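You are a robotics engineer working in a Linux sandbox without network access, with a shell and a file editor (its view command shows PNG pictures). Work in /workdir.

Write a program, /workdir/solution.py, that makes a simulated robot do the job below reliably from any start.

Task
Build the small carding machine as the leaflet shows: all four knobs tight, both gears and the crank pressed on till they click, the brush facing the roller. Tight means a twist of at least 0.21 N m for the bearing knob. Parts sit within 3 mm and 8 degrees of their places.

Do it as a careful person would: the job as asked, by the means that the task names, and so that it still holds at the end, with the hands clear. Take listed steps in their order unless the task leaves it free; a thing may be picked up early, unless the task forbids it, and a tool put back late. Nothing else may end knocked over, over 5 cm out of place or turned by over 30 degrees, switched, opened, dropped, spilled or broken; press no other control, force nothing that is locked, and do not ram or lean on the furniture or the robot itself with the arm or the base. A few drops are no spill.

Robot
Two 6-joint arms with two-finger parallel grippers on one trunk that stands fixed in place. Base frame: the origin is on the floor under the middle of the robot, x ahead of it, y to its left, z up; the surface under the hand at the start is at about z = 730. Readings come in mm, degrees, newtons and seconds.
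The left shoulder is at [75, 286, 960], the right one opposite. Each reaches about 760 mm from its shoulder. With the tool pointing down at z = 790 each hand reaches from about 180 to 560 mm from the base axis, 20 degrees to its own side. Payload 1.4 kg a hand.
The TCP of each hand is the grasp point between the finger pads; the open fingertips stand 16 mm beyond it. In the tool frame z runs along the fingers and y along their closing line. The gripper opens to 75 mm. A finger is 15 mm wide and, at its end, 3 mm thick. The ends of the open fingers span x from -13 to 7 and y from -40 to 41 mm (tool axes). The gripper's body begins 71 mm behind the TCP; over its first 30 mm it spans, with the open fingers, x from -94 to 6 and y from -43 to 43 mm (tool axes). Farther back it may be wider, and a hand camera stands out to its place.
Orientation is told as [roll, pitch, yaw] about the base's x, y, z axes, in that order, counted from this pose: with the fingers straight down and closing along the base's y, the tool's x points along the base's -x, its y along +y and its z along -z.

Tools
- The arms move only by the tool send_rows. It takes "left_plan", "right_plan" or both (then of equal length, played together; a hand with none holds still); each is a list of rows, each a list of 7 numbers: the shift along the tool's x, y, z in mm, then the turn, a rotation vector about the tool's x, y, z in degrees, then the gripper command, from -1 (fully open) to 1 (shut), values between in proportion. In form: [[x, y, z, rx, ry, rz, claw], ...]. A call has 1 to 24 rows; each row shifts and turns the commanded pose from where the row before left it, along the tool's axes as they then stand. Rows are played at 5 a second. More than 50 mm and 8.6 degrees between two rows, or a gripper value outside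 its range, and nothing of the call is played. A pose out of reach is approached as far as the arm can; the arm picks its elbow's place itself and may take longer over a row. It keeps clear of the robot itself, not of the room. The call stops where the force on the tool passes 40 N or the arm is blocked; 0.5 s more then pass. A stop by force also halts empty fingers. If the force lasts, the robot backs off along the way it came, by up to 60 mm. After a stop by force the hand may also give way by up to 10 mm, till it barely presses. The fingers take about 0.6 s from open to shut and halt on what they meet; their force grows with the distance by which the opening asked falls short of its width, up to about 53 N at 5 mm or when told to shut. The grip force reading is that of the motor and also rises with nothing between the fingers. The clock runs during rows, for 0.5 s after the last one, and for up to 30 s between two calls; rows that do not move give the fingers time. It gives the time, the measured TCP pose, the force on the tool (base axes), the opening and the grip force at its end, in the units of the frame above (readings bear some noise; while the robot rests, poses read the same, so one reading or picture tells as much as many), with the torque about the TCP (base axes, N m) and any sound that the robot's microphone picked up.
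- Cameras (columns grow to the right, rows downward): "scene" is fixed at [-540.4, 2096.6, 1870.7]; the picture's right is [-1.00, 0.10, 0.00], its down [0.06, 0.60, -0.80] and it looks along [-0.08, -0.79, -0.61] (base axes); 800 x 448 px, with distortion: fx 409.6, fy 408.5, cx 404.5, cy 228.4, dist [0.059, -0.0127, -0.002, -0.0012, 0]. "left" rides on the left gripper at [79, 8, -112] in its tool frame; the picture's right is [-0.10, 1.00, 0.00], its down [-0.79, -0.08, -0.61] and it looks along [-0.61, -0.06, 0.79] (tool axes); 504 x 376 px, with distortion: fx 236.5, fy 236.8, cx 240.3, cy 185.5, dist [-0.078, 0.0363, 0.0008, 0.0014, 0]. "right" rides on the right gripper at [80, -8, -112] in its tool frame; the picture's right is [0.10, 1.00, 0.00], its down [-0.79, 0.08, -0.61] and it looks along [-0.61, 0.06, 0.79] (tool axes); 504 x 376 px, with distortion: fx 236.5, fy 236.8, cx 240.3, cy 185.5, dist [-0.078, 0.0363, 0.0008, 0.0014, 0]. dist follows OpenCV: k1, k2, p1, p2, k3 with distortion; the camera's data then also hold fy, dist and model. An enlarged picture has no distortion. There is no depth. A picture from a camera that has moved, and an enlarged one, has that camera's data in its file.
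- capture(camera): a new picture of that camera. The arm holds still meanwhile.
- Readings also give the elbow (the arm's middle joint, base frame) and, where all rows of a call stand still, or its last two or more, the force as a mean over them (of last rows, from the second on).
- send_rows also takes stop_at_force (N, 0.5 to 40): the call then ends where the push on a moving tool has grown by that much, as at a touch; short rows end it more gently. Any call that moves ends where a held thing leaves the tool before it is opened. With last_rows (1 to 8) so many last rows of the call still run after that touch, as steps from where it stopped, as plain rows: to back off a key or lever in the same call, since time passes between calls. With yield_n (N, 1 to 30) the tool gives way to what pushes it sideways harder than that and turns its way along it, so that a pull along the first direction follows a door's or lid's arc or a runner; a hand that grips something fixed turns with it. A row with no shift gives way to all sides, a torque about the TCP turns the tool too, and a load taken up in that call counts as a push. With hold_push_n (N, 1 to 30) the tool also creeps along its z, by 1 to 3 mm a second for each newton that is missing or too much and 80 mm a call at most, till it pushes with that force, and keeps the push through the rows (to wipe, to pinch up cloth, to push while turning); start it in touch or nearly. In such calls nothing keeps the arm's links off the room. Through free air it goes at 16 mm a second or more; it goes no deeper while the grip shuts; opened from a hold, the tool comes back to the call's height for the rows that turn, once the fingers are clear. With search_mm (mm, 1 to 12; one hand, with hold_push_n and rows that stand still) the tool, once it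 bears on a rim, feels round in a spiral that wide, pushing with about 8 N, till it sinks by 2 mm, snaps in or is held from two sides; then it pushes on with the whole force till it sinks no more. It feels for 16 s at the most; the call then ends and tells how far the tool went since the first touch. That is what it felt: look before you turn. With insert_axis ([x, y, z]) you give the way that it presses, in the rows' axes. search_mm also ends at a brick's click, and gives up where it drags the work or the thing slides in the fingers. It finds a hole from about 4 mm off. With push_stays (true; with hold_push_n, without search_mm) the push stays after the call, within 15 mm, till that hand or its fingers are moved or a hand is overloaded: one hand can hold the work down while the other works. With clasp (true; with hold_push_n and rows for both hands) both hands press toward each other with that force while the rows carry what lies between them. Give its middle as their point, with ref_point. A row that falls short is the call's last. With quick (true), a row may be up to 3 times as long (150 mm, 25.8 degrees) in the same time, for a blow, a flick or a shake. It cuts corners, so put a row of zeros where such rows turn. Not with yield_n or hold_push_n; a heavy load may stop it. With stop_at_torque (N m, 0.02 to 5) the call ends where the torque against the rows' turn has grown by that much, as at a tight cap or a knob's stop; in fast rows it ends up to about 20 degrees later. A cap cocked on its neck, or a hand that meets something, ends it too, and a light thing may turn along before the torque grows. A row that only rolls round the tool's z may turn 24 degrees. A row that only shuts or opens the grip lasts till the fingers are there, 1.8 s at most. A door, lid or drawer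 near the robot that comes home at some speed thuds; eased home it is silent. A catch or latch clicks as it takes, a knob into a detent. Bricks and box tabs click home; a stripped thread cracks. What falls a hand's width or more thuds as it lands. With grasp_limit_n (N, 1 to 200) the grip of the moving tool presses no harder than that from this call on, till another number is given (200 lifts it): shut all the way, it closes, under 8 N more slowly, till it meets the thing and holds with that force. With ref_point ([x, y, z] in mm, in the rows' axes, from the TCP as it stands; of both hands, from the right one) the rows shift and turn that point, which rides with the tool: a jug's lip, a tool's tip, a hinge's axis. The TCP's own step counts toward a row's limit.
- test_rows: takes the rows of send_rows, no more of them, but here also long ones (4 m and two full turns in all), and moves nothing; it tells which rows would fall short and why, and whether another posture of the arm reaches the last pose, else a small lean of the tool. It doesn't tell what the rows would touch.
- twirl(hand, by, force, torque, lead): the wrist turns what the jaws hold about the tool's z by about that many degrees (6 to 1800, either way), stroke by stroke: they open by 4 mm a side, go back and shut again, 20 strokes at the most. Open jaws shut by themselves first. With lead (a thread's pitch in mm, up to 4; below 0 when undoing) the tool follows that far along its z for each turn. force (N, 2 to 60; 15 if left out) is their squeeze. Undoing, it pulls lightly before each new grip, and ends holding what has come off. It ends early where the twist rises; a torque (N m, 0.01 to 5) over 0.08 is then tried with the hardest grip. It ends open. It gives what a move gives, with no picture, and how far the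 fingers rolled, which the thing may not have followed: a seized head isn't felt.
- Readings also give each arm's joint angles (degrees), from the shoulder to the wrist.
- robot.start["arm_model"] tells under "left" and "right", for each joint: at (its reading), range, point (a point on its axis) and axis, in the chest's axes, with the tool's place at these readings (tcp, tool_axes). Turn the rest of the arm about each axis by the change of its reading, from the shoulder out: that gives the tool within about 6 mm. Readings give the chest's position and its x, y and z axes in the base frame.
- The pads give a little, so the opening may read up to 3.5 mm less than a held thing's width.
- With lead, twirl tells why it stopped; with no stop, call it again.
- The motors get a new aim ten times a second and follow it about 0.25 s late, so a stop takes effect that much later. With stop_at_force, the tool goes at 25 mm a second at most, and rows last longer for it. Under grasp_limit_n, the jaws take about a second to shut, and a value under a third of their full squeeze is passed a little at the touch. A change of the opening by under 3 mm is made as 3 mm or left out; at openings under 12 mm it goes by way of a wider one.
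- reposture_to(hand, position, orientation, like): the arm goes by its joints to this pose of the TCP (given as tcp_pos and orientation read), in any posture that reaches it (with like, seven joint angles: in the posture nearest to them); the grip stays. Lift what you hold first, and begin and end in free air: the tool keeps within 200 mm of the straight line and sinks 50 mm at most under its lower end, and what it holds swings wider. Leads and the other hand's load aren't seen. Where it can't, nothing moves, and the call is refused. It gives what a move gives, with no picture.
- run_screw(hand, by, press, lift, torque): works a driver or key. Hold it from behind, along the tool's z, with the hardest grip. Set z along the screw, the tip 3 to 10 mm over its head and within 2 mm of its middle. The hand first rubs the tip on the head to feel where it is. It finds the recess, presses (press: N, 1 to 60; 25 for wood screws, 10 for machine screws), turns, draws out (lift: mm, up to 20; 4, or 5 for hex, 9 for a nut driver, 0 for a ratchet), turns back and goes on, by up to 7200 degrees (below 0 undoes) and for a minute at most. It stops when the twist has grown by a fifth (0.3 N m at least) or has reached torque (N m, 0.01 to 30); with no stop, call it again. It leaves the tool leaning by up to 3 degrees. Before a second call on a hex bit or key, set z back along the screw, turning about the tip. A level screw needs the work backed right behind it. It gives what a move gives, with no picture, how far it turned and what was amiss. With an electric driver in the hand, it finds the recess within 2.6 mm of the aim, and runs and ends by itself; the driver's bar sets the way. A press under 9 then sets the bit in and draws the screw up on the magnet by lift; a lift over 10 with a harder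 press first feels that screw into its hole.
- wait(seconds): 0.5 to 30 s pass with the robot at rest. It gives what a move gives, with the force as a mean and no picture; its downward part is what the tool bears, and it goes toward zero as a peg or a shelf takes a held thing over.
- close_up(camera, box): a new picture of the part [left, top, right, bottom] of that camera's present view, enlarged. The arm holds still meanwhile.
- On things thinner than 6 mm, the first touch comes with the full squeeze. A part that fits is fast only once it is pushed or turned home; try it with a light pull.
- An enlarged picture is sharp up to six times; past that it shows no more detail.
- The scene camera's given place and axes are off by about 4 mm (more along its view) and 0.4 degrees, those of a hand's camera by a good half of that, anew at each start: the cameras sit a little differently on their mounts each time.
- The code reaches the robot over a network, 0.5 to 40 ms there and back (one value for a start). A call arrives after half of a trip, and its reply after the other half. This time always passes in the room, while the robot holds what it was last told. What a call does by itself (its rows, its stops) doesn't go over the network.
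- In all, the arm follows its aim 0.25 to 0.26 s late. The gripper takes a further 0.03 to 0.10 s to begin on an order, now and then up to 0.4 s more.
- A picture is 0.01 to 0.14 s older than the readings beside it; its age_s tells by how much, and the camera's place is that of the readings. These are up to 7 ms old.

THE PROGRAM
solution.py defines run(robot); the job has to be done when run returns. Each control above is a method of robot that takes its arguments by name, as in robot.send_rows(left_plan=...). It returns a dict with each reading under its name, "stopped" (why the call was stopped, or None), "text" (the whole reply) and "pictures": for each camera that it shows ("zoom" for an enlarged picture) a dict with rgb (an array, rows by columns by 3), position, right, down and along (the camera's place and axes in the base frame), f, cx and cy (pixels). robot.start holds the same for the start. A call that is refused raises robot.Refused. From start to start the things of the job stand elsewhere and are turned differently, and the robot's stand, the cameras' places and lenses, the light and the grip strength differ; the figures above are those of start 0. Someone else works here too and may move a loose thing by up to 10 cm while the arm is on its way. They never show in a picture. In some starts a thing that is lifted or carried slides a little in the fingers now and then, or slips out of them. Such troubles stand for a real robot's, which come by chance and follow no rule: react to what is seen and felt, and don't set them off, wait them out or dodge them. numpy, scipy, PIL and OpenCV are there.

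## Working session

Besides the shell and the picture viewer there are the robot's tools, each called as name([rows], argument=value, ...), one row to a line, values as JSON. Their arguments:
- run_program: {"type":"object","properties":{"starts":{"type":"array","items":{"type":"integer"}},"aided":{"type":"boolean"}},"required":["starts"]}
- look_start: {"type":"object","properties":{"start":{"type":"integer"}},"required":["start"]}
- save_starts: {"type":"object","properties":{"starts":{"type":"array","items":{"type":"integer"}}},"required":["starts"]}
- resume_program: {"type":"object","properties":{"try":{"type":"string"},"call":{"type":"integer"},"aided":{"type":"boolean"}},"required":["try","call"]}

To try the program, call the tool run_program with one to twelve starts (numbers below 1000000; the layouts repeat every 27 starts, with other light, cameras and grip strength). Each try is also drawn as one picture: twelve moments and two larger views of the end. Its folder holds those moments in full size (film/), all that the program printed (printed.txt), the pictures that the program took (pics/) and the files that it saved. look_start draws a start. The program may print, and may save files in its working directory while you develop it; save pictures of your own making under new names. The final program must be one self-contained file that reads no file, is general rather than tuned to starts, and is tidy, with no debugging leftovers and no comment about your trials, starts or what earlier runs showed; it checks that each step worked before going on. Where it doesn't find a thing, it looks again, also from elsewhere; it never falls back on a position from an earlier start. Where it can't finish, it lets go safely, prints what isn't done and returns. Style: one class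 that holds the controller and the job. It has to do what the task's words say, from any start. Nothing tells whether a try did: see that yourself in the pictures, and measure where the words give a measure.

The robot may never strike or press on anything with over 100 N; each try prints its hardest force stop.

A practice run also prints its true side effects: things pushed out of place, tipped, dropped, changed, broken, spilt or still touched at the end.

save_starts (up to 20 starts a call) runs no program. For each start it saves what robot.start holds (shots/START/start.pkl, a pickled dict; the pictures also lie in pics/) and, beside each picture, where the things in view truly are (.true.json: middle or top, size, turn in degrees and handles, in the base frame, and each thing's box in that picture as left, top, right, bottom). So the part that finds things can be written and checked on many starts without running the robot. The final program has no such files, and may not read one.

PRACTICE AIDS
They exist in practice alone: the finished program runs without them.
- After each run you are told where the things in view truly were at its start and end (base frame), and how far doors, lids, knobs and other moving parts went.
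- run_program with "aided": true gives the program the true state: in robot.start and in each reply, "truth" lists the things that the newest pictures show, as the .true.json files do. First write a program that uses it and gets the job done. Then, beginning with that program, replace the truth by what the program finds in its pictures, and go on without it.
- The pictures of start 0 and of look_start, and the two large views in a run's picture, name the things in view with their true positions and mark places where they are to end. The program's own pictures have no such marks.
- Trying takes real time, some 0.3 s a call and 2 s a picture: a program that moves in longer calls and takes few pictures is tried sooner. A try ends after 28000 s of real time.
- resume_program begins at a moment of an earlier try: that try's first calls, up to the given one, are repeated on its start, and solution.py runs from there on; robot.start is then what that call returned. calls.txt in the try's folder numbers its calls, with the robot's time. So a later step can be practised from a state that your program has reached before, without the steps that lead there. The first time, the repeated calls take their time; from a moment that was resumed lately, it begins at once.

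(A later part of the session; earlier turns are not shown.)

```bash
cd /workdir/dev/src; cat c_kit2.py i_udrag.py j_job.py
```

```text
# ---------------------------------------------------------------- grips and seats

SPARE = 10  # by so much the fingers stand wider than the part before and after a grip
BACK_OFF = 32  # from so far behind the grip the hand comes in
HOVER = 12  # so far short of the first touch a part is lined up with its seat
KNOB_OPENING = 42  # the fingers swing back round a knob at this width
PITCH = 1.0
TWIST = 0.35  # N m at which a knob is left; it is tight from 0.21 on
FEEL = 2.5  # N with which a part feels for its seat
STRADDLE = 12  # the fingers' width when they press a part along an axle
HOLD_DOWN = 25  # N with which one hand holds the frame down while the other presses
PUSHES = (27, 33)  # N with which a part is pressed on, till it clicks
DRAG = 6  # N with which a hand starts to draw one end of the frame
HANDOVER = 8  # what passing a part from hand to hand costs when grips are compared
TOO_COSTLY = 60  # from this cost on, a part is rather laid down nearer first
LEANS = np.array([0, -8, 8, -16, 16, -24, 24])  # a distant part is taken askew, and rights itself between the fingers


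def pinch(spot, axis, width, depths, cost=0.0, both_ways=False):
    """Grips that close along a coordinate axis on a spot, from all round; depth is the spot's z in the tool."""
    square = np.roll(np.eye(3), axis - 1, 0)
    return [(pose(spot, square @ spin(1, pitch) @ spin(2, roll)) @ pose(-depth * Z), width, cost + 0.3 * (depth - depths[0]))
            for pitch in range(0, 360, 10) for roll in (0, 180)[:1 + both_ways] for depth in depths]


def askew(tools, lean):
    """Tool poses leaned toward one finger, about the middle of the pads."""
    return tools @ pose(8 * Z, spin(0, lean)) @ pose(-8 * Z)


def make_grips(kind, turns, *pinches):
    """All grips on a part. Those that differ only by one of the part's own symmetries form a family."""
    model = MODELS[kind]
    tool, width, cost = map(np.array, zip(*itertools.chain(*pinches)))
    centres = carry(tool, hand_centres(width + 5))
    gap = distance(model, centres.reshape(-1, 3)).reshape(len(tool), -1) - HAND_SPHERES[:, 3]
    fits, count = np.flatnonzero(gap.min(1) > 1), len(turns)
    return SimpleNamespace(tool=(turns[:, None] @ tool[fits]).reshape(-1, 4, 4), width=np.tile(width[fits], count),
                           cost=np.tile(cost[fits], count), turns=turns)


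def symmetries(axis, step, flip=None):
    """Turns about an axis, and also upside down about the point flip."""
    turns = pose(R=spin(axis, np.arange(0, 360, step)))
    if flip is None:
        return turns
    return np.concatenate([turns, turns @ pose(flip, spin((axis + 1) % 3, 180)) @ inverse(pose(flip))])


def bar_grips(kind, height):
    places = [(0, 0, 18), (25, 0, 18), (55, 0, 18), (80, 0, 18), (0, 2, height), (65, 2, height), (88, 2, height)]
    return make_grips(kind, symmetries(2, 180), *[pinch((0, y, 0), axis, width, (11.5, 15), (y / 45) ** 2, True)
                                                  for y, axis, width in places])


GRIPS = {
    'block': bar_grips('block', 16),
    'cap': bar_grips('cap', 14),
    'chute': make_grips('chute', symmetries(2, 180), *[pinch((0, y, 13), 0, 52, (10,), y / 40, True) for y in (0, 22, 44)],
                        *[pinch((24, y, 15), 0, 4, (12,), 3, True) for y in (-25, 0, 25)]),
    'small roller': make_grips('small roller', symmetries(0, 20), pinch((0, 0, 0), 1, 48.5, (4, 8), 2),
                               *[pinch((0, 0, r), 0, 60, (8,), 0, True) for r in (13.5, 16)]),
    'large roller': make_grips('large roller', symmetries(0, 20), *[pinch((0, 0, r), 0, 54, (8,), 0, True) for r in (24, 36)]),
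    'washer': make_grips('washer', symmetries(2, 20, 2 * Z), pinch((0, 0, 2), 1, 21.8, (11, 13, 15))),
    'knob': make_grips('knob', symmetries(2, 15), pinch((0, 0, 27), 1, 28, (8, 12)), pinch((0, 0, 9), 1, 14.6, (10,), 4),
                       pinch((0, 0, 16.5), 2, 33, (10,), 5)[:1], pinch((0, 0, 16.5), 2, 33, (14,), 6)[:1]),
    'large gear': make_grips('large gear', symmetries(0, 20, 0 * Z), pinch((0, 0, 36), 0, 10, (8,)), pinch((0, 0, 48), 0, 10, (8,), 1)),
    'small gear': make_grips('small gear', symmetries(0, 20, 0 * Z), pinch((0, 0, 0), 1, 43, (10, 13)), pinch((0, 0, 15), 0, 10, (10,))),
    'crank': make_grips('crank', symmetries(0, 360), pinch((0, 0, 0), 1, 23, (11, 13), 0, True), pinch((-1, 0, 32), 1, 13.4, (10,), 0, True),
                        pinch((-1, 0, 32), 0, 7.5, (8,), 1, True), *[pinch((x, 0, 55.5), axis, 16.4, (10,), 2, True) for x in (-20, -30) for axis in (1, 2)]),
    'pick': make_grips('pick', symmetries(2, 15), pinch((0, 0, 36), 1, 14.2, (6, 11)), pinch((0, 0, 16), 1, 14.2, (6, 11), 1)),
    'brush': make_grips('brush', symmetries(2, 360), *[pinch((0, 0, z), 0, 48, (8, 12), 0, True) for z in (14, 38)],
                        *[pinch((x, 0, 42), 1, 15.7, (10,), 2, True) for x in (-14, 0, 14)],
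                        *[pinch((0, 0, -14), axis, 10.6, (10,), 9, True) for axis in (0, 1)]),
}


# The frame is drawn along the board by its near studs.
NEAR_STUDS = np.array([[-40, 108, 0], [-40, -108, 0.0]])
STUD_GRIPS = np.array([turn @ tool for turn in symmetries(2, 20) for z in (88, 108) for tool, _, _ in pinch((0, 0, z), 1, 6, (12,))])


def seat(name, kind, place, entry, spots, way=Z, turn=np.eye(3), rest=0, axle=None, hover=HOVER):
    """A part's place on the frame. Its spots meet the frame when it is still entry short of there, along way."""
    return SimpleNamespace(name=name, kind=kind, home=pose(place, turn), entry=entry, way=way, rest=rest, axle=axle,
                           hover=hover, spots=np.array(spots, float), part=None)


def leaflet():
    """The seats in the order in which they are filled."""
    rails = {'far': 40, 'near': -40}
    studs = {f'{rail} {end}': (x, y) for end, y in (('left', 108), ('right', -108)) for rail, x in rails.items()}
    return [
        seat('feed chute', 'chute', (0, 122.5, 48), 9, [(0, -27.5, 0), (0, 27.5, 0)]),
        *[seat(f'{rail} block', 'block', (x, 0, 74), 47, [(0, -108, -8), (0, 108, -8)]) for rail, x in rails.items()],
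        seat('large roller', 'large roller', (0, -40.5, 82), 6, [(-40, 0, -5), (40, 0, -5)], hover=54),
        seat('small roller', 'small roller', (0, 40.5, 82), 6, [(-40, 0, -5), (40, 0, -5)], hover=26),
        *[seat(f'{rail} cap', 'cap', (x, 0, 89), 31, [(0, -108, -7), (0, 108, -7)]) for rail, x in rails.items()],
        *[seat(f'{stud} washer', 'washer', (*at, 96), 17, [(0, 0, 0)]) for stud, at in studs.items()],
        *[seat(f'{stud} knob', 'knob', (*at, 100), 13, [(0, 0, 0)], rest=6) for stud, at in sorted(studs.items())],
        seat('large gear', 'large gear', (-59, 40.5, 82), 10.5, [(5, 0, 0)], -X, rest=3.5, axle=4),
        seat('small gear', 'small gear', (-59, -40.5, 82), 24, [(5, 0, 0)], -X, rest=13, axle=3),
        seat('crank', 'crank', (-71, -40.5, 82), 13, [(6, 0, 0)], -X, spin(0, 180), rest=3.5, axle=3),
        seat('pick', 'pick', (42, 172, 74), 50, [(0, 0, -50)]),
        seat('brush', 'brush', (0, -130, 62), 26, [(0, 0, -26)]),
    ]


    # ------------------------------------------------------------ moving the frame

    def station(self, place):
        """Where the frame should stand for a seat to be in reach; None if it may stay.

        For the parts that lie across the far rail, a distant frame comes as near as the holders let it, with its
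        left end first. For the rest it goes back to within three centimetres of where it stood.
        """
        bench = self.where(self.bench)
        ahead = (bench @ FRAME_HOME)[0, 3]
        if place.kind == 'washer':
            return bench @ shifted(FRAME_HOME, -np.interp(ahead, (535, 585), (0, 28)) * X) if ahead > 560 else None
        if max(ahead, self.where(self.frame)[0, 3]) < 510 or any(other.part for other in self.seats if other.kind == 'washer'):
            return None
        nearer, turn = (np.interp(ahead, (550, 585, 635, 685), values) for values in ((18, 55, 58, 48), (8, 14, 24, 36)))
        return bench @ nudged(FRAME_HOME, [-nearer, 0, 0, 0, 0, turn])

    def stage(self, place):
        """Bring the frame to its station for a seat, one end at a time, with the loose parts out of its way."""
        goal = self.station(place)
        if goal is None:
            return
        for tolerance in (14, 8, 8, 8, 10, 12):
            start = self.where(self.frame)
            misses = (carry(goal, NEAR_STUDS) - carry(start, NEAR_STUDS)) @ goal[:3, 0]
            if np.abs(misses).max() < tolerance:
                return
            sweep = [(self.frame.model, nudged(start, share * difference(start, goal))) for share in (0.35, 0.7, 1.05)]
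            for arm in self.arms.values():
                if arm.load:
                    self.put_down(arm.load, keep_off=sweep)
            self.vacate(sweep)
            end = np.where(np.abs(misses) < tolerance, np.inf, np.abs(misses)).argmin()
            self.drag(NEAR_STUDS[end], (misses[end] + 0.13 * misses[1 - end]) * unit(goal[:3, 0] + start[:3, 0]))
            self.find_frame()

    def stud_grip(self, stud, way):
        """The hand, and its tool pose on the frame, with which a stud is best drawn along way."""
        grips, options = pose(stud) @ STUD_GRIPS, []
        tools, widths = self.where(self.frame) @ grips, np.full(len(grips), 6.0)
        for hand in SIDE:
            costs = np.maximum(self.hold_costs(hand, tools, widths, 0 * Z, ()),
                               self.hold_costs(hand, shifted(tools, way), widths, -way, self.with_riders(self.frame)))
            for k in np.flatnonzero(np.isfinite(costs)):
                q = self.joints_for(hand, shifted(tools[k], way))[0]
                effort = self.effort(hand, DRAG * unit(way), tools[k, :3, 3] + way, q)
                if slack(self.as_read(hand, q) + 1.5 * effort) > 10:
                    options.append((costs[k] + np.abs(effort).max() / 2 + grips[k, 2, 3] / 8, hand, grips[k]))
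        if not options:
            raise Trouble('there is no hold on the frame')
        return min(options, key=lambda option: option[0])[1:]

    def haul(self, hand, way):
        """Draw what the hand grips along way, with as much force as that turns out to need."""
        start = self.where(hand)
        goal, force = shifted(start, way), DRAG * unit(way)
        line = shifted(start, np.outer(np.linspace(0, 1, int(length(way) / 5) + 3), way))
        rise = np.minimum(np.arange(1, len(line) + 1) / 3, 1)
        for _ in range(4):
            effort = self.effort(hand, force, goal[:3, 3], self.joints_for(hand, goal)[0])
            moving = self.trace(hand, line, np.outer(rise, effort))
            left = (goal - self.where(hand))[:3, 3] * [1, 1, 0]
            if not moving or left @ unit(way) < 4:
                return
            force, line, rise = force + 0.25 * left * min(1, 12 / length(left)), np.array([goal] * 2), np.ones(2)

    def drag(self, stud, way):
        """Take the frame by a stud and draw that end of it along way."""
        frame = self.frame
        hand, grip = self.stud_grip(stud, way)
        self.ready(hand, 6 + SPARE)
        self.travel(hand, self.joints_for(hand, self.where(frame) @ grip @ pose(-BACK_OFF * Z))[0])
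        for back in (BACK_OFF, 0):
            self.absorb([self.snap(hand, (self.where(frame) @ grip)[:3, 3] + 70 * CUBE)])
            self.settle(hand, self.where(frame) @ grip @ pose(-back * Z), [12 * Z], 1.5 + back / 10)
        self.fingers(hand, 0)
        start = self.where(hand)
        if self.holds(hand, 6):
            with contextlib.suppress(Trouble):
                self.haul(hand, way)
            self.ease(hand, self.where(hand))
        pivot = carry(self.where(frame), [stud * [0, -0.7, 0]])[0]
        before, after = (unit((T[:3, 3] - pivot) * [1, 1, 0]) for T in (start, self.where(hand)))
        turned = pose(pivot, spin(2, np.degrees(np.arcsin(np.cross(before, after)[2])))) @ pose(-pivot) @ self.where(frame)
        self.believe(frame, self.bench, inverse(self.where(self.bench)) @ turned, [5, 4, 0, 0, 0, 3])
        self.fingers(hand, 6 + SPARE)
        self.back_off(hand)


    # ------------------------------------------------------------ the job

    def prepare(self):
        """Find the board, turning the arms to other sides if need be, and then the parts on it."""
        swings = [25, 50, 5]
        while not self.find_bench([self.snap(hand) for hand in SIDE]):
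            if not swings:
                raise Trouble('the board is not to be seen')
            swing = swings.pop(0)
            for hand in SIDE:
                with contextlib.suppress(Trouble):
                    self.go_to(hand, self.rest_joints(hand) + swing * np.eye(6)[0])
        for kind in LOOSE:
            self.add_thing(kind, self.bench, np.eye(4), np.ones(6))
        for hand in SIDE:
            self.rest(hand)
        self.survey()

    def choose(self, place):
        """The part that is in a hand or on the seat already, or else the one that is most easily brought there."""
        parts = [t for t in self.named(place.kind) if not any(t is other.part for other in self.seats)]
        if any(t.lost for t in parts):
            self.survey()
        parts = [t for t in parts if not t.lost]
        if not parts:
            raise Trouble(f'no {place.kind} is to be seen')
        for thing in sorted(parts, key=lambda t: not isinstance(t.parent, str)):
            if len(parts) == 1 or isinstance(thing.parent, str) or length(self.offset(thing, place)).max() < 70:
                return thing
        ends, grips = self.end_costs(parts[0], place), GRIPS[place.kind]
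        return min(parts, key=lambda t: min((grips.cost + cost + np.minimum(ends[hand], 30)).min()
                                            for hand, cost in self.start_costs(t).items()))

    def mount(self, place):
        """Fill one seat of the leaflet, starting over after each trouble."""
        self.clicked = False
        for attempt in range(TRIES):
            self.whim = 2 * attempt * unit(self.random.normal(size=3))
            try:
                if attempt:
                    self.recover(attempt % 3 == 0)
                return self.fit_part(place)
            except Trouble as trouble:
                print(f'{place.name}: {trouble}')
        raise Trouble(f'the {place.name} could not be fitted')

    def fit_part(self, place):
        for arm in self.arms.values():
            if arm.load and arm.load.kind != place.kind:
                self.put_down(arm.load)
        self.stage(place)
        if place.axle is not None and not any(arm.load for arm in self.arms.values()):
            self.vacate([(FORECOURT, self.where(self.frame))])
        thing = self.choose(place)
        self.make_sure(thing)
        if not isinstance(thing.parent, str) and length(self.offset(thing, place)).max() < 7 and not self.is_on(thing, place):
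            with contextlib.suppress(Trouble):
                self.review(thing, place, [])
        if not self.is_on(thing, place):
            self.fetch(thing, place)
            self.review(thing, place, self.set_on(thing, place))
        if place.kind == 'knob':
            self.screw(thing, place)
        if place.axle is not None and not self.clicked:
            self.press(thing, place)
        self.fasten(thing, place)

    def fasten(self, thing, place):
        """Count a part as mounted: from now on it rides on the frame, on its seat."""
        doubt = [0.9, 0.4, 0.2, 0.1, 0.1, 0.3] if 'roller' in place.kind else [0.4, 0.4, 0.2, 0.3, 0.3, 0.3]
        self.believe(thing, self.frame, inverse(self.where(self.frame)) @ self.target(place), doubt)
        place.part = thing

    def withdraw(self, hand):
        """Take a hand back, letting go of all but its load. A load that has gone is looked for below where it was."""
        arm, thing = self.arms[hand], self.arms[hand].load
        if thing and not self.holds(hand, arm.width):
            arm.load, thing.lost, thing.checked = None, True, False
            below = self.heights()(thing.model, self.where(thing)[None], np.ones(1, int))[0]
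            self.believe(thing, self.bench, inverse(self.where(self.bench)) @ below, np.ones(6))
        if not arm.load and arm.claw == 1:
            self.fingers(hand, self.opening(hand) + SPARE)
        self.rest(hand)

    def recover(self, afresh):
        """After a trouble, get the hands clear and look at what was near them; afresh, a held part is laid down too."""
        tools = np.array([self.where(hand)[:3, 3] for hand in SIDE])
        near = [t for t in self.loose_parts() if distance(t.model, carry(inverse(self.where(t)), tools)).min() < 80]
        for hand in SIDE:
            with contextlib.suppress(Trouble):
                self.withdraw(hand)
        self.find_frame()
        for thing in near:
            thing.checked = False
            self.make_sure(thing)
        for arm in self.arms.values():
            if arm.load and afresh:
                self.put_down(arm.load)

    def check(self):
        """Look the machine over. A seat whose part only rests on it, and has gone, counts as empty again."""
        self.match(self.find_frame(), self.with_riders(self.frame))
        for place in self.seats:
            thing = place.part
            if place.kind in ('chute', 'pick', 'brush') and thing.mass > 10 and thing.support < 0.4:
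                place.part, thing.checked = None, False
                self.make_sure(thing)
                if self.is_on(thing, place):
                    self.fasten(thing, place)

    def clear_away(self):
        """Lay down whatever is still held and take both hands back."""
        for hand, arm in self.arms.items():
            for _ in range(3):
                with contextlib.suppress(Trouble):
                    self.withdraw(hand)
                    if arm.load:
                        self.put_down(arm.load)
                        self.rest(hand)

    def build(self):
        """Work through the leaflet, and tell what came of it."""
        try:
            self.prepare()
            for _ in range(2):
                for place in self.seats:
                    if place.part is None:
                        self.mount(place)
                self.check()
                if all(place.part for place in self.seats):
                    break
        except Trouble as trouble:
            print(f'Stopped: {trouble}.')
        self.clear_away()
        missing = [place.name for place in self.seats if place.part is None]
        print('Not done: ' + ', '.join(missing) if missing else 'The carding machine is built.')


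def run(robot):
    CardingMachineBuilder(robot).build()
```

```bash
cd /workdir/dev/src; cat h_planning.py i_screwing.py; sed -n 1,204p a_geometry.py
```

```text
    # ------------------------------------------------------------ choosing grips

    def hold_costs(self, hand, tools, widths, way, without, grace=0):
        """What it costs to stand at each tool pose, to back off from it, and to draw the part out along way.

        With grace, that many millimetres less of room will do.
        """
        stages = np.stack([tools, tools @ pose(-BACK_OFF * Z), shifted(tools, way / 2), shifted(tools, way)])
        q, room = self.joints_for(hand, stages)
        room, costs = room.min(0) + grace, np.full(len(tools), np.inf)
        body = carry(tools, [[-44, 0, -110]])[:, 0]
        left = np.flatnonzero((room > 9) & (body[:, 2] > self.where(self.bench)[2, 3] + 25))
        gap = np.full(len(tools), np.inf)
        for stage in q:
            if len(left):
                found = self.clearance(hand, stage[left], widths[left] + SPARE, without, beyond=9) + grace
                gap[left] = np.minimum(gap[left], found)
                left = left[found > 0.5]
        if len(left):
            sight = carry(tools[left], np.linspace(self.arms[hand].mount[:3, 3], 10 * Z, 12)[:-2])
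            hidden = self.gaps(sight, 0.0, without) < 2
            hidden |= distance(TRUNK, sight.reshape(-1, 3)).reshape(len(left), -1).min(1) < 15
            costs[left] = strain(room[left]) + 4 * np.exp(-gap[left] / 2.5) + 1.5 * (1 + tools[left, 2, 2]) + 6 * hidden
            costs[left] += self.dislike(tools[left])
        return costs

    def dislike(self, tools):
        """A cost of tool poses that changes with each attempt, so that a choice that failed is not made again."""
        return length(self.whim) + unit(tools[..., :3, 2] + 0.7 * tools[..., :3, 0]) @ self.whim

    def way_out(self, thing):
        """The shift that frees a part from its seat or from what stands round it."""
        T, frame = self.where(thing), self.where(self.frame)
        for place in (place for place in self.seats if place.kind == thing.kind):
            short, aside = self.offset(thing, place)
            if short.min() < place.entry and aside.max() < 4:
                return frame[:3, :3] @ place.way * (place.entry - short.min() + place.hover)
        rises = np.arange(15, 80, 10)
        free = self.gaps(carry(shifted(T, np.outer(rises, Z)), thing.model.cloud), 0.0, [thing]) > 8
        return rises[free.argmax()] * Z

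    def target(self, place, short=0.0):
        """Where a part belongs when it is short of its seat; gears and crank go by their roller as it lies."""
        goal = shifted(place.home, short * place.way)
        if place.axle is None:
            return self.where(self.frame) @ goal
        roller = self.seats[place.axle]
        return self.where(roller.part) @ inverse(roller.home) @ goal

    def offset(self, thing, place):
        """How far the spots of a part are short of its seat, and how far to the side of it."""
        on_frame = place.home @ inverse(self.target(place)) @ self.where(thing) @ GRIPS[thing.kind].turns
        miss = carry(on_frame, place.spots) - carry(place.home, place.spots)
        miss = miss[length(miss).max(1).argmin()]
        short = miss @ place.way
        return short, length(miss - np.outer(short, place.way))

    def seat_costs(self, hand, thing, place, tools, widths, grace=0):
        """What it costs to bring a part to its seat with each of the grips."""
        way = self.where(self.frame)[:3, :3] @ place.way * (place.entry - place.rest + place.hover)
        return self.hold_costs(hand, self.target(place, place.rest) @ tools, widths, way, [thing], grace)

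    def end_costs(self, thing, place):
        """For each hand and grip, the cost at the seat of the best grip of that family."""
        grips, costs = GRIPS[thing.kind], {}
        for hand in SIDE:
            each = self.seat_costs(hand, thing, place, grips.tool, grips.width)
            costs[hand] = np.tile(each.reshape(len(grips.turns), -1).min(0), len(grips.turns))
        return costs

    def lean_costs(self, hand, thing, tools, widths, leans, without=()):
        """Costs (lean, grip) of taking a part up from where it lies; the more, where a finger would graze it."""
        T, way, costs = self.where(thing), self.way_out(thing), []
        for lean in leans:
            leaned, wide = askew(tools, lean), widths + abs(lean) / 3
            cost = self.hold_costs(hand, T @ leaned, wide, way, [thing, *without]) + abs(lean) / 2
            fit = np.flatnonzero(np.isfinite(cost) & (lean != 0))
            for back in (0, BACK_OFF / 2, BACK_OFF) if len(fit) else ():
                centres = carry(leaned[fit] @ pose(-back * Z), hand_centres(wide[fit] + SPARE))
                gaps = distance(thing.model, centres.reshape(-1, 3)).reshape(len(fit), -1) - HAND_SPHERES[:, 3]
                cost[fit] += np.clip(2 - gaps.min(1), 0, 5)
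            costs.append(cost)
        return np.array(costs)

    def start_costs(self, thing, without=()):
        """For each hand and grip, the cost of taking a part up; askew, if there is no good square grip."""
        grips = GRIPS[thing.kind]
        for leans in (LEANS[:1], LEANS):
            costs = {hand: self.lean_costs(hand, thing, grips.tool, grips.width, leans, without).min(0) for hand in SIDE}
            if min((grips.cost + cost).min() for cost in costs.values()) < 10:
                break
        return costs

    def meeting_poses(self, thing, count):
        """Poses in the free air between the arms at which a part might change hands."""
        places = self.random.uniform([260, -110, 890], [420, 110, 1000], (count, 3))
        return pose(places, Rotation.random(count, self.random).as_matrix()) @ pose(-thing.model.centre)

    def meeting_costs(self, hand, poses, tools):
        """Costs (pose, grip) of holding a part in the air with each of the grips."""
        held = poses[:, None] @ tools
        q, room = self.joints_for(hand, held @ pose(-BACK_OFF * Z))
        room = np.minimum(room, self.joints_for(hand, held)[1])
        crossing, folding = SIDE[hand] * held[..., 1, 2], np.maximum(q[..., 2] - 145, 0) / 3
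        fit = (room > 15) & (held[..., 2, 2] < 0.35) & (crossing < 0.3)
        return np.where(fit, strain(np.maximum(room, 15)) + crossing + folding + 1, np.inf)

    @staticmethod
    def hands_apart(tools, widths, other_tools, other_widths):
        """The room between two hands on one part, open or shut, for each pair of grips."""
        tips = HAND_SPHERES[:, 3] < 7
        radii = HAND_SPHERES[:, 3] + 0.06 * (14 - HAND_SPHERES[:, 2])
        radii = np.r_[radii, radii[tips]]
        own, others = (carry(T, np.concatenate([hand_centres(w + SPARE), hand_centres(w - 2)[:, tips]], 1))
                       for T, w in ((tools, widths), (other_tools, other_widths)))
        nearest = ((cdist(centres, others.reshape(-1, 3)) - radii[:, None]).min(0) for centres in own)
        return np.array([(gaps.reshape(len(others), -1) - radii).min(1) for gaps in nearest])

    def plan(self, thing, starts, ends):
        """The cheapest run of holds (hand, tool pose on the part, width) that brings a part to its seat, if any."""
        grips, nodes = GRIPS[thing.kind], {}
        for hand in SIDE:
            noise = self.random.uniform(0, 3, len(grips.cost))
            ranks = [np.argsort(grips.cost + cost + noise)[:count]
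                     for cost, count in ((starts[hand], 45), (ends[hand], 60), (noise, 45))]
            chosen = np.unique(np.concatenate(ranks + [[(grips.cost + starts[hand] + ends[hand]).argmin()]]))
            nodes[hand] = SimpleNamespace(tool=grips.tool[chosen], width=grips.width[chosen], cost=grips.cost[chosen],
                                          start=starts[hand][chosen], end=ends[hand][chosen])
        if isinstance(thing.parent, str):
            own, width = nodes[thing.parent], self.arms[thing.parent].width
            own.tool[0], own.width[0], own.cost[0], own.start[0] = inverse(thing.local), width, 0, 0
            own.end[0] = ends['held']
        runs = {hand: [(cost, [(hand, k)]) for k, cost in enumerate(n.cost + n.start)] for hand, n in nodes.items()}
        best, links = (TOO_COSTLY, []), None
        for handovers in range(3):
            done = [(cost + end, run) for hand in SIDE for (cost, run), end in zip(runs[hand], nodes[hand].end)]
            best = min([best] + done, key=lambda item: item[0])
            if best[0] < (handovers + 1) * (HANDOVER + 4) or handovers == 2:
                break
            links = links or self.links(thing, nodes)
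            totals = {hand: np.array([cost for cost, _ in runs[OTHER[hand]]])[:, None] + links[hand] for hand in SIDE}
            runs = {hand: [(totals[hand][i, k] + nodes[hand].cost[k], runs[OTHER[hand]][i][1] + [(hand, k)])
                           for k, i in enumerate(totals[hand].argmin(0))] for hand in SIDE}
        return [SimpleNamespace(hand=hand, tool=nodes[hand].tool[k], width=nodes[hand].width[k], cost=best[0])
                for hand, k in best[1]]

    def links(self, thing, nodes):
        """For each taking hand, the cost (giver's grip, taker's grip) of a handover."""
        left, right, poses = nodes['left'], nodes['right'], self.meeting_poses(thing, 1500)
        effort = np.full((len(left.tool), len(right.tool)), np.inf)
        for a, b in zip(self.meeting_costs('left', poses, left.tool), self.meeting_costs('right', poses, right.tool)):
            effort = np.minimum(effort, a[:, None] + b)
        apart = self.hands_apart(left.tool, left.width, right.tool, right.width)
        cost = np.where(apart > 3, HANDOVER + effort + 12 * np.exp(-np.abs(apart) / 3), np.inf)
        return {'right': cost, 'left': cost.T}

    # ------------------------------------------------------------ screwing

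    def best_stroke(self, thing, place):
        """The hand, and its tool poses on the frame, that turn a knob clockwise farthest in one go."""
        grips, frame, options = GRIPS['knob'], self.where(self.frame), []
        tools = place.home @ grips.tool[grips.cost == 0].reshape(len(grips.turns), -1, 4, 4)
        for hand in SIDE:
            q, room = self.joints_for(hand, frame @ shifted(tools, np.outer([-2, 7], Z)[:, None, None]))
            free = room.min(0) > 14
            for level in q:
                if free.any():
                    free[free] = self.clearance(hand, level[free], KNOB_OPENING, [thing], beyond=9) > 4
            ahead = np.cumprod([np.roll(free, k, 0) for k in range(16)], 0).sum(0)
            merit = np.where(ahead > 2, ahead - tools[..., 2, 2] - self.dislike(frame @ tools), -np.inf)
            turn, grip = np.unravel_index(merit.argmax(), merit.shape)
            options.append((merit.max(), hand, tools[turn, grip], 15 * (ahead[turn, grip] - 1)))
        _, hand, first, sweep = max(options, key=lambda option: option[0])
        if sweep < 30:
            raise Trouble(f'no room to turn the {place.name}')
        turns = pose(R=spin(2, -np.linspace(0, sweep, 2 * sweep // 15 + 1)))
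        return hand, place.home @ turns @ inverse(place.home) @ first, sweep

    def knob_height(self, thing, place, hand):
        """Measure how far a knob on its stud still is from its seat."""
        self.believe(thing, self.frame, shifted(place.home, self.offset(thing, place)[0] * Z), [0.2, 0.2, 1.5, 0.5, 0.5, 0.1])
        self.absorb(self.views_of(thing, [hand]))
        if thing.support < LIKELY:
            thing.checked = False
            raise Trouble(f'the {place.name} is not seen on its stud')
        return self.offset(thing, place)[0][0]

    def screw(self, thing, place):
        """Run a knob down its stud, stroke by stroke, till it takes the twist."""
        hand, stroke, sweep = self.best_stroke(thing, place)
        height, spot = self.offset(thing, place)[0][0], [8 * Z]

        def tools(above=0):
            return self.where(self.frame) @ shifted(stroke, (height - 1.5 + above) * Z)

        self.rest(OTHER[hand])
        self.ready(hand, KNOB_OPENING)
        self.travel(hand, self.joints_for(hand, tools(30)[0])[0])
        for above in (26, 22):
            height = self.knob_height(thing, place, hand)
            self.settle(hand, tools(above)[0], spot, 2)
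        for count in range(int(2 * 360 * place.rest / PITCH / sweep) + 5):
            if count % 4 == 1:
                height = self.knob_height(thing, place, hand)
            self.settle(hand, tools()[0], spot, 2.5, 0 * Z)
            turn, head = tools()[1:], self.where(thing)[:3, 3] + 27 * Z
            efforts = self.effort(hand, -FEEL * Z, head, self.joints_for(hand, turn)[0])
            if self.trace(hand, turn, np.r_[efforts[:-1], np.zeros((1, 6))], opening=0, stop_at_torque=TWIST):
                height = max(height - PITCH * sweep / 360, 0)
                thing.local = shifted(place.home, height * Z)
            else:
                resisted = 'torque' in (self.reading['stopped'] or '') and self.holds(hand, 28)
                self.fingers(hand, KNOB_OPENING)
                height = self.knob_height(thing, place, hand)
                if resisted and height < 0.8:
                    self.glide(hand, shifted(self.where(hand), 25 * Z))
                    return
            reached = length(difference(tools(), self.aimed(hand)[None])).argmin()
            self.trace(hand, tools()[np.r_[reached:0:-2, 0]], opening=KNOB_OPENING, quick=True)
        raise Trouble(f'the {place.name} does not get tight')

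"""Builds the small carding machine with two arms and their hand cameras.

Every thing on the bench is described by boxes and rods. A Kalman filter fits their edges to the
pictures, and so keeps both the places of the things and the errors of the arms' readings up to date.
Grips and paths are chosen against the same shapes. Lengths are in mm, angles in degrees.
"""
import contextlib
import itertools
import re
from types import SimpleNamespace

import cv2
import numpy as np
from scipy.ndimage import gaussian_filter1d, maximum_filter1d
from scipy.spatial import ConvexHull
from scipy.spatial.distance import cdist
from scipy.spatial.transform import Rotation

X, Y, Z = np.eye(3)
DOWN = np.diag([-1.0, 1.0, -1.0])
CUBE = np.array(list(itertools.product((-1.0, 1.0), repeat=3)))


# ---------------------------------------------------------------- poses

def spin(axis, degrees):
    """Rotation matrices about coordinate axis 0, 1 or 2."""
    angle = np.radians(degrees)
    i, j = (axis + 1) % 3, (axis + 2) % 3
    R = np.zeros(np.shape(angle) + (3, 3))
    R[..., axis, axis] = 1
    R[..., i, i] = R[..., j, j] = np.cos(angle)
    R[..., j, i] = np.sin(angle)
    R[..., i, j] = -np.sin(angle)
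    return R


def pose(p=(0, 0, 0), R=np.eye(3)):
    T = np.zeros(np.broadcast_shapes(np.shape(p)[:-1], np.shape(R)[:-2]) + (4, 4))
    T[..., :3, :3], T[..., :3, 3], T[..., 3, 3] = R, p, 1
    return T


def inverse(T):
    R = np.swapaxes(T[..., :3, :3], -1, -2)
    return pose(-(R @ T[..., :3, 3:])[..., 0], R)


def carry(T, points):
    """Points (n, 3) moved by one pose or by a stack of poses."""
    return np.asarray(points, float) @ np.swapaxes(T[..., :3, :3], -1, -2) + T[..., None, :3, 3]


def turning(vector):
    return Rotation.from_rotvec(vector, degrees=True).as_matrix()


def nudged(T, change):
    """The pose shifted by change[:3] and turned about its own origin by change[3:]."""
    change = np.asarray(change, float)
    return pose(T[..., :3, 3] + change[..., :3], turning(change[..., 3:]) @ T[..., :3, :3])


def shifted(T, shift):
    return pose(T[..., :3, 3] + shift, T[..., :3, :3])


def difference(A, B):
    """The change that nudges pose A into pose B."""
    turn = Rotation.from_matrix(B[..., :3, :3] @ np.swapaxes(A[..., :3, :3], -1, -2))
    return np.concatenate([B[..., :3, 3] - A[..., :3, 3], turn.as_rotvec(degrees=True)], -1)


def length(v):
    return np.sqrt((np.asarray(v) ** 2).sum(-1))


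def unit(v):
    return v / np.maximum(length(v), 1e-9)[..., None]


def grid(*values):
    return [g.ravel() for g in np.meshgrid(*values, indexing='ij')]


def twists(origin, axes=np.eye(3)):
    """Columns: motion at the base origin for unit shifts along, then unit turns about, the axes."""
    turns = np.radians(axes.T)
    return np.block([[axes, np.cross(origin, turns).T], [np.zeros((3, 3)), turns.T]])


# ---------------------------------------------------------------- arms

SIDE = {'left': 1, 'right': -1}
OTHER = {'left': 'right', 'right': 'left'}
JOINT_LOW = np.array([-148, -88, 2, -88, 2, -118.0])
JOINT_HIGH = np.array([173, 118, 175, 88, 178, 118.0])
SHOULDER = np.array([60, 300, 960.0])
SHOULDER_OUT, UPPER_ARM, FOREARM, WRIST = 20, 264, np.array([245, 0, 60.0]), 74
WRIST_TO_TCP = np.array([44, 0, 166.3])
FULL_OPENING = 75
STIFFNESS = np.radians([80, 80, 80, 10, 10, 10])  # N m for each degree that a joint is held off its aim


def forward(hand, q):
    """Tool poses for joint angles (..., 6), with a point on each joint's axis and those axes."""
    side, q = SIDE[hand], np.moveaxis(np.asarray(q, float), -1, 0)
    swing = spin(2, -side * q[0])
    upper = swing @ spin(1, q[1])
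    fore = upper @ spin(1, q[2] - 90)
    pitch = fore @ spin(1, q[3])
    yaw = pitch @ spin(2, side * (q[4] - 90))
    R = yaw @ spin(0, -side * q[5]) @ spin(1, 90)
    base = SHOULDER * [1, side, 1] + 0 * swing[..., 0]
    shoulder = base + SHOULDER_OUT * swing[..., 0]
    elbow = shoulder + UPPER_ARM * upper[..., 2]
    wrist = elbow + fore @ FOREARM
    centre = wrist + WRIST * pitch[..., 0]
    points = np.stack([base, shoulder, elbow, wrist, centre, centre], -2)
    across = swing[..., 1]
    axes = np.stack([-side * swing[..., 2], across, across, across, side * pitch[..., 2], -side * yaw[..., 0]], -2)
    return pose(centre + R @ WRIST_TO_TCP, R), points, axes


def backward(hand, T):
    """Joint angles for tool poses, and how much room (about mm) is left to the limits of the arm."""
    side, R = SIDE[hand], T[..., :3, :3]
    centre = T[..., :3, 3] - R @ WRIST_TO_TCP - SHOULDER * [1, side, 1]
    swing = np.degrees(np.arctan2(centre[..., 1], centre[..., 0]))
    M = spin(2, -swing) @ R @ spin(1, -90)
    pitch = np.arctan2(-M[..., 2, 0], M[..., 0, 0])
    yaw = np.degrees(np.arcsin(np.clip(M[..., 1, 0], -1, 1)))
    roll = np.degrees(np.arctan2(-M[..., 1, 2], M[..., 1, 1]))
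    out = length(centre[..., :2]) - SHOULDER_OUT - WRIST * np.cos(pitch)
    up = centre[..., 2] + WRIST * np.sin(pitch)
    span, a, b = np.hypot(out, up), UPPER_ARM, length(FOREARM)
    lean = np.degrees(np.arctan2(out, up) - np.arccos(np.clip((a * a + span ** 2 - b * b) / (2 * a * span), -1, 1)))
    bend = np.degrees(np.arccos(np.clip((span ** 2 - a * a - b * b) / (2 * a * b), -1, 1))
                      + np.arctan2(FOREARM[2], FOREARM[0]))
    q = np.stack([-side * swing, lean, bend, np.degrees(pitch) - lean - bend + 90, 90 + side * yaw, -side * roll], -1)
    return q, np.minimum(a + b - span, slack(q))


def slack(q):
    """How much room (about mm) joint angles leave to the stretched arm and to the joints' limits."""
    free = np.minimum(q - JOINT_LOW, JOINT_HIGH - q) - [6, 6, 0, 6, 20, 6]
    bend = np.radians(q[..., 2]) - np.arctan2(FOREARM[2], FOREARM[0])
    return np.minimum((UPPER_ARM + length(FOREARM)) * (1 - np.cos(np.maximum(bend, 0) / 2)), 4 * free.min(-1))


def strain(room):
    """The cost of working with little room: an arm that is nearly stretched follows its aim badly."""
    return 25 / room + (19 / room) ** 4


def weight_torques(hand, q):
    """Rough torque (N m) of the arm's own weight about each joint."""
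    tool, points, axes = forward(hand, q)
    links = (points[..., 1:5, :] + points[..., 2:6, :]) / 2
    centres = np.concatenate([links, carry(tool, [[-35, 0, -90]])], -2)
    newtons = np.array([14, 10, 4.5, 4, 7.0])
    beyond = np.arange(5) >= np.arange(6)[:, None] - 1
    arms = ((centres[..., None, :, :] - points[..., None, :]) * (newtons * beyond)[..., None]).sum(-2)
    return (np.cross(arms, -Z) * axes).sum(-1) / 1000


def hand_outline(opening):
    """Convex pieces of a hand in its tool frame, as corner points."""
    finger = np.array([[7.5, 0, 17], [7.5, 4, 17], [-7.5, 0, 17], [-7.5, 4, 17], [8, 0, -66], [8, 27, -66],
                       [8, 25, -48], [-58, 0, -41], [-58, 20, -41], [-58, 0, -66]]) + [0, opening / 2 - 0.5, 0]
    knuckle = np.array(list(itertools.product((-95, -50), (opening / 2 - 12, opening / 2 + 20), (-52, -66))))
    body = np.array(list(itertools.product((-95, 8), (-48, 48), (-62, -100))))
    return [finger, finger * [1, -1, 1], knuckle, knuckle * [1, -1, 1], body]


def hand_spheres():
    """Spheres (x, y, z, radius, finger side) that fill a shut hand in its tool frame."""
    rows = [(14, 1.8, (-5, 0, 5)), (7, 2.4, (-10, -3, 4.5)), (-1, 3.2, (-17, -7, 4)), (-10, 4.2, (-24, -15, -6, 3)),
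            (-22, 6.5, (-33, -21, -10, 1)), (-36, 9.5, (-43, -28, -14, -2)), (-52, 12.5, (-50, -35, -20, -5))]
    spheres = [(x, side * r, z, r, side) for z, r, xs in rows for x in xs for side in (1, -1)]
    spheres += [(x, side * 6, -63, 13, side) for x in (-82, -66) for side in (1, -1)]
    spheres += [(x, y, -78, 16, 0) for x in (-79, -55, -31, -8) for y in (-29, 0, 29)]
    spheres += [(-44, 0, z, 32, 0) for z in (-110, -140, -170, -195)] + [(-81, 0, -102, 19, 0)]
    spheres += [(x, 0, -125, 12, 0) for x in (0, 20, 40, 60)] + [(89, y, -122, 17, 0) for y in (-8, 8)]
    return np.array(spheres, float)


HAND_SPHERES = hand_spheres()


def hand_centres(opening):
    return HAND_SPHERES[:, :3] + np.multiply.outer(opening, HAND_SPHERES[:, 4:] * Y / 2)


def arm_spheres(hand, q):
    """Centres and radii of spheres round the links, from the wrist back to the shoulder."""
    _, points, axes = forward(hand, q)
    shoulder, elbow, wrist, centre = (points[..., k, :] for k in (1, 2, 3, 4))
    centres = [centre + 72 * SIDE[hand] * axes[..., 4, :]] + [wrist + s * (centre - wrist) for s in (0, 0.6)]
    centres += [wrist + s * (elbow - wrist) for s in (0.25, 0.5, 0.75, 1)]
    centres += [elbow + s * (shoulder - elbow) for s in (0.25, 0.5, 0.75)]
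    return np.stack(centres, -2), np.array([44, 44, 44, 42, 45, 50, 55, 50, 50, 50.0])
```

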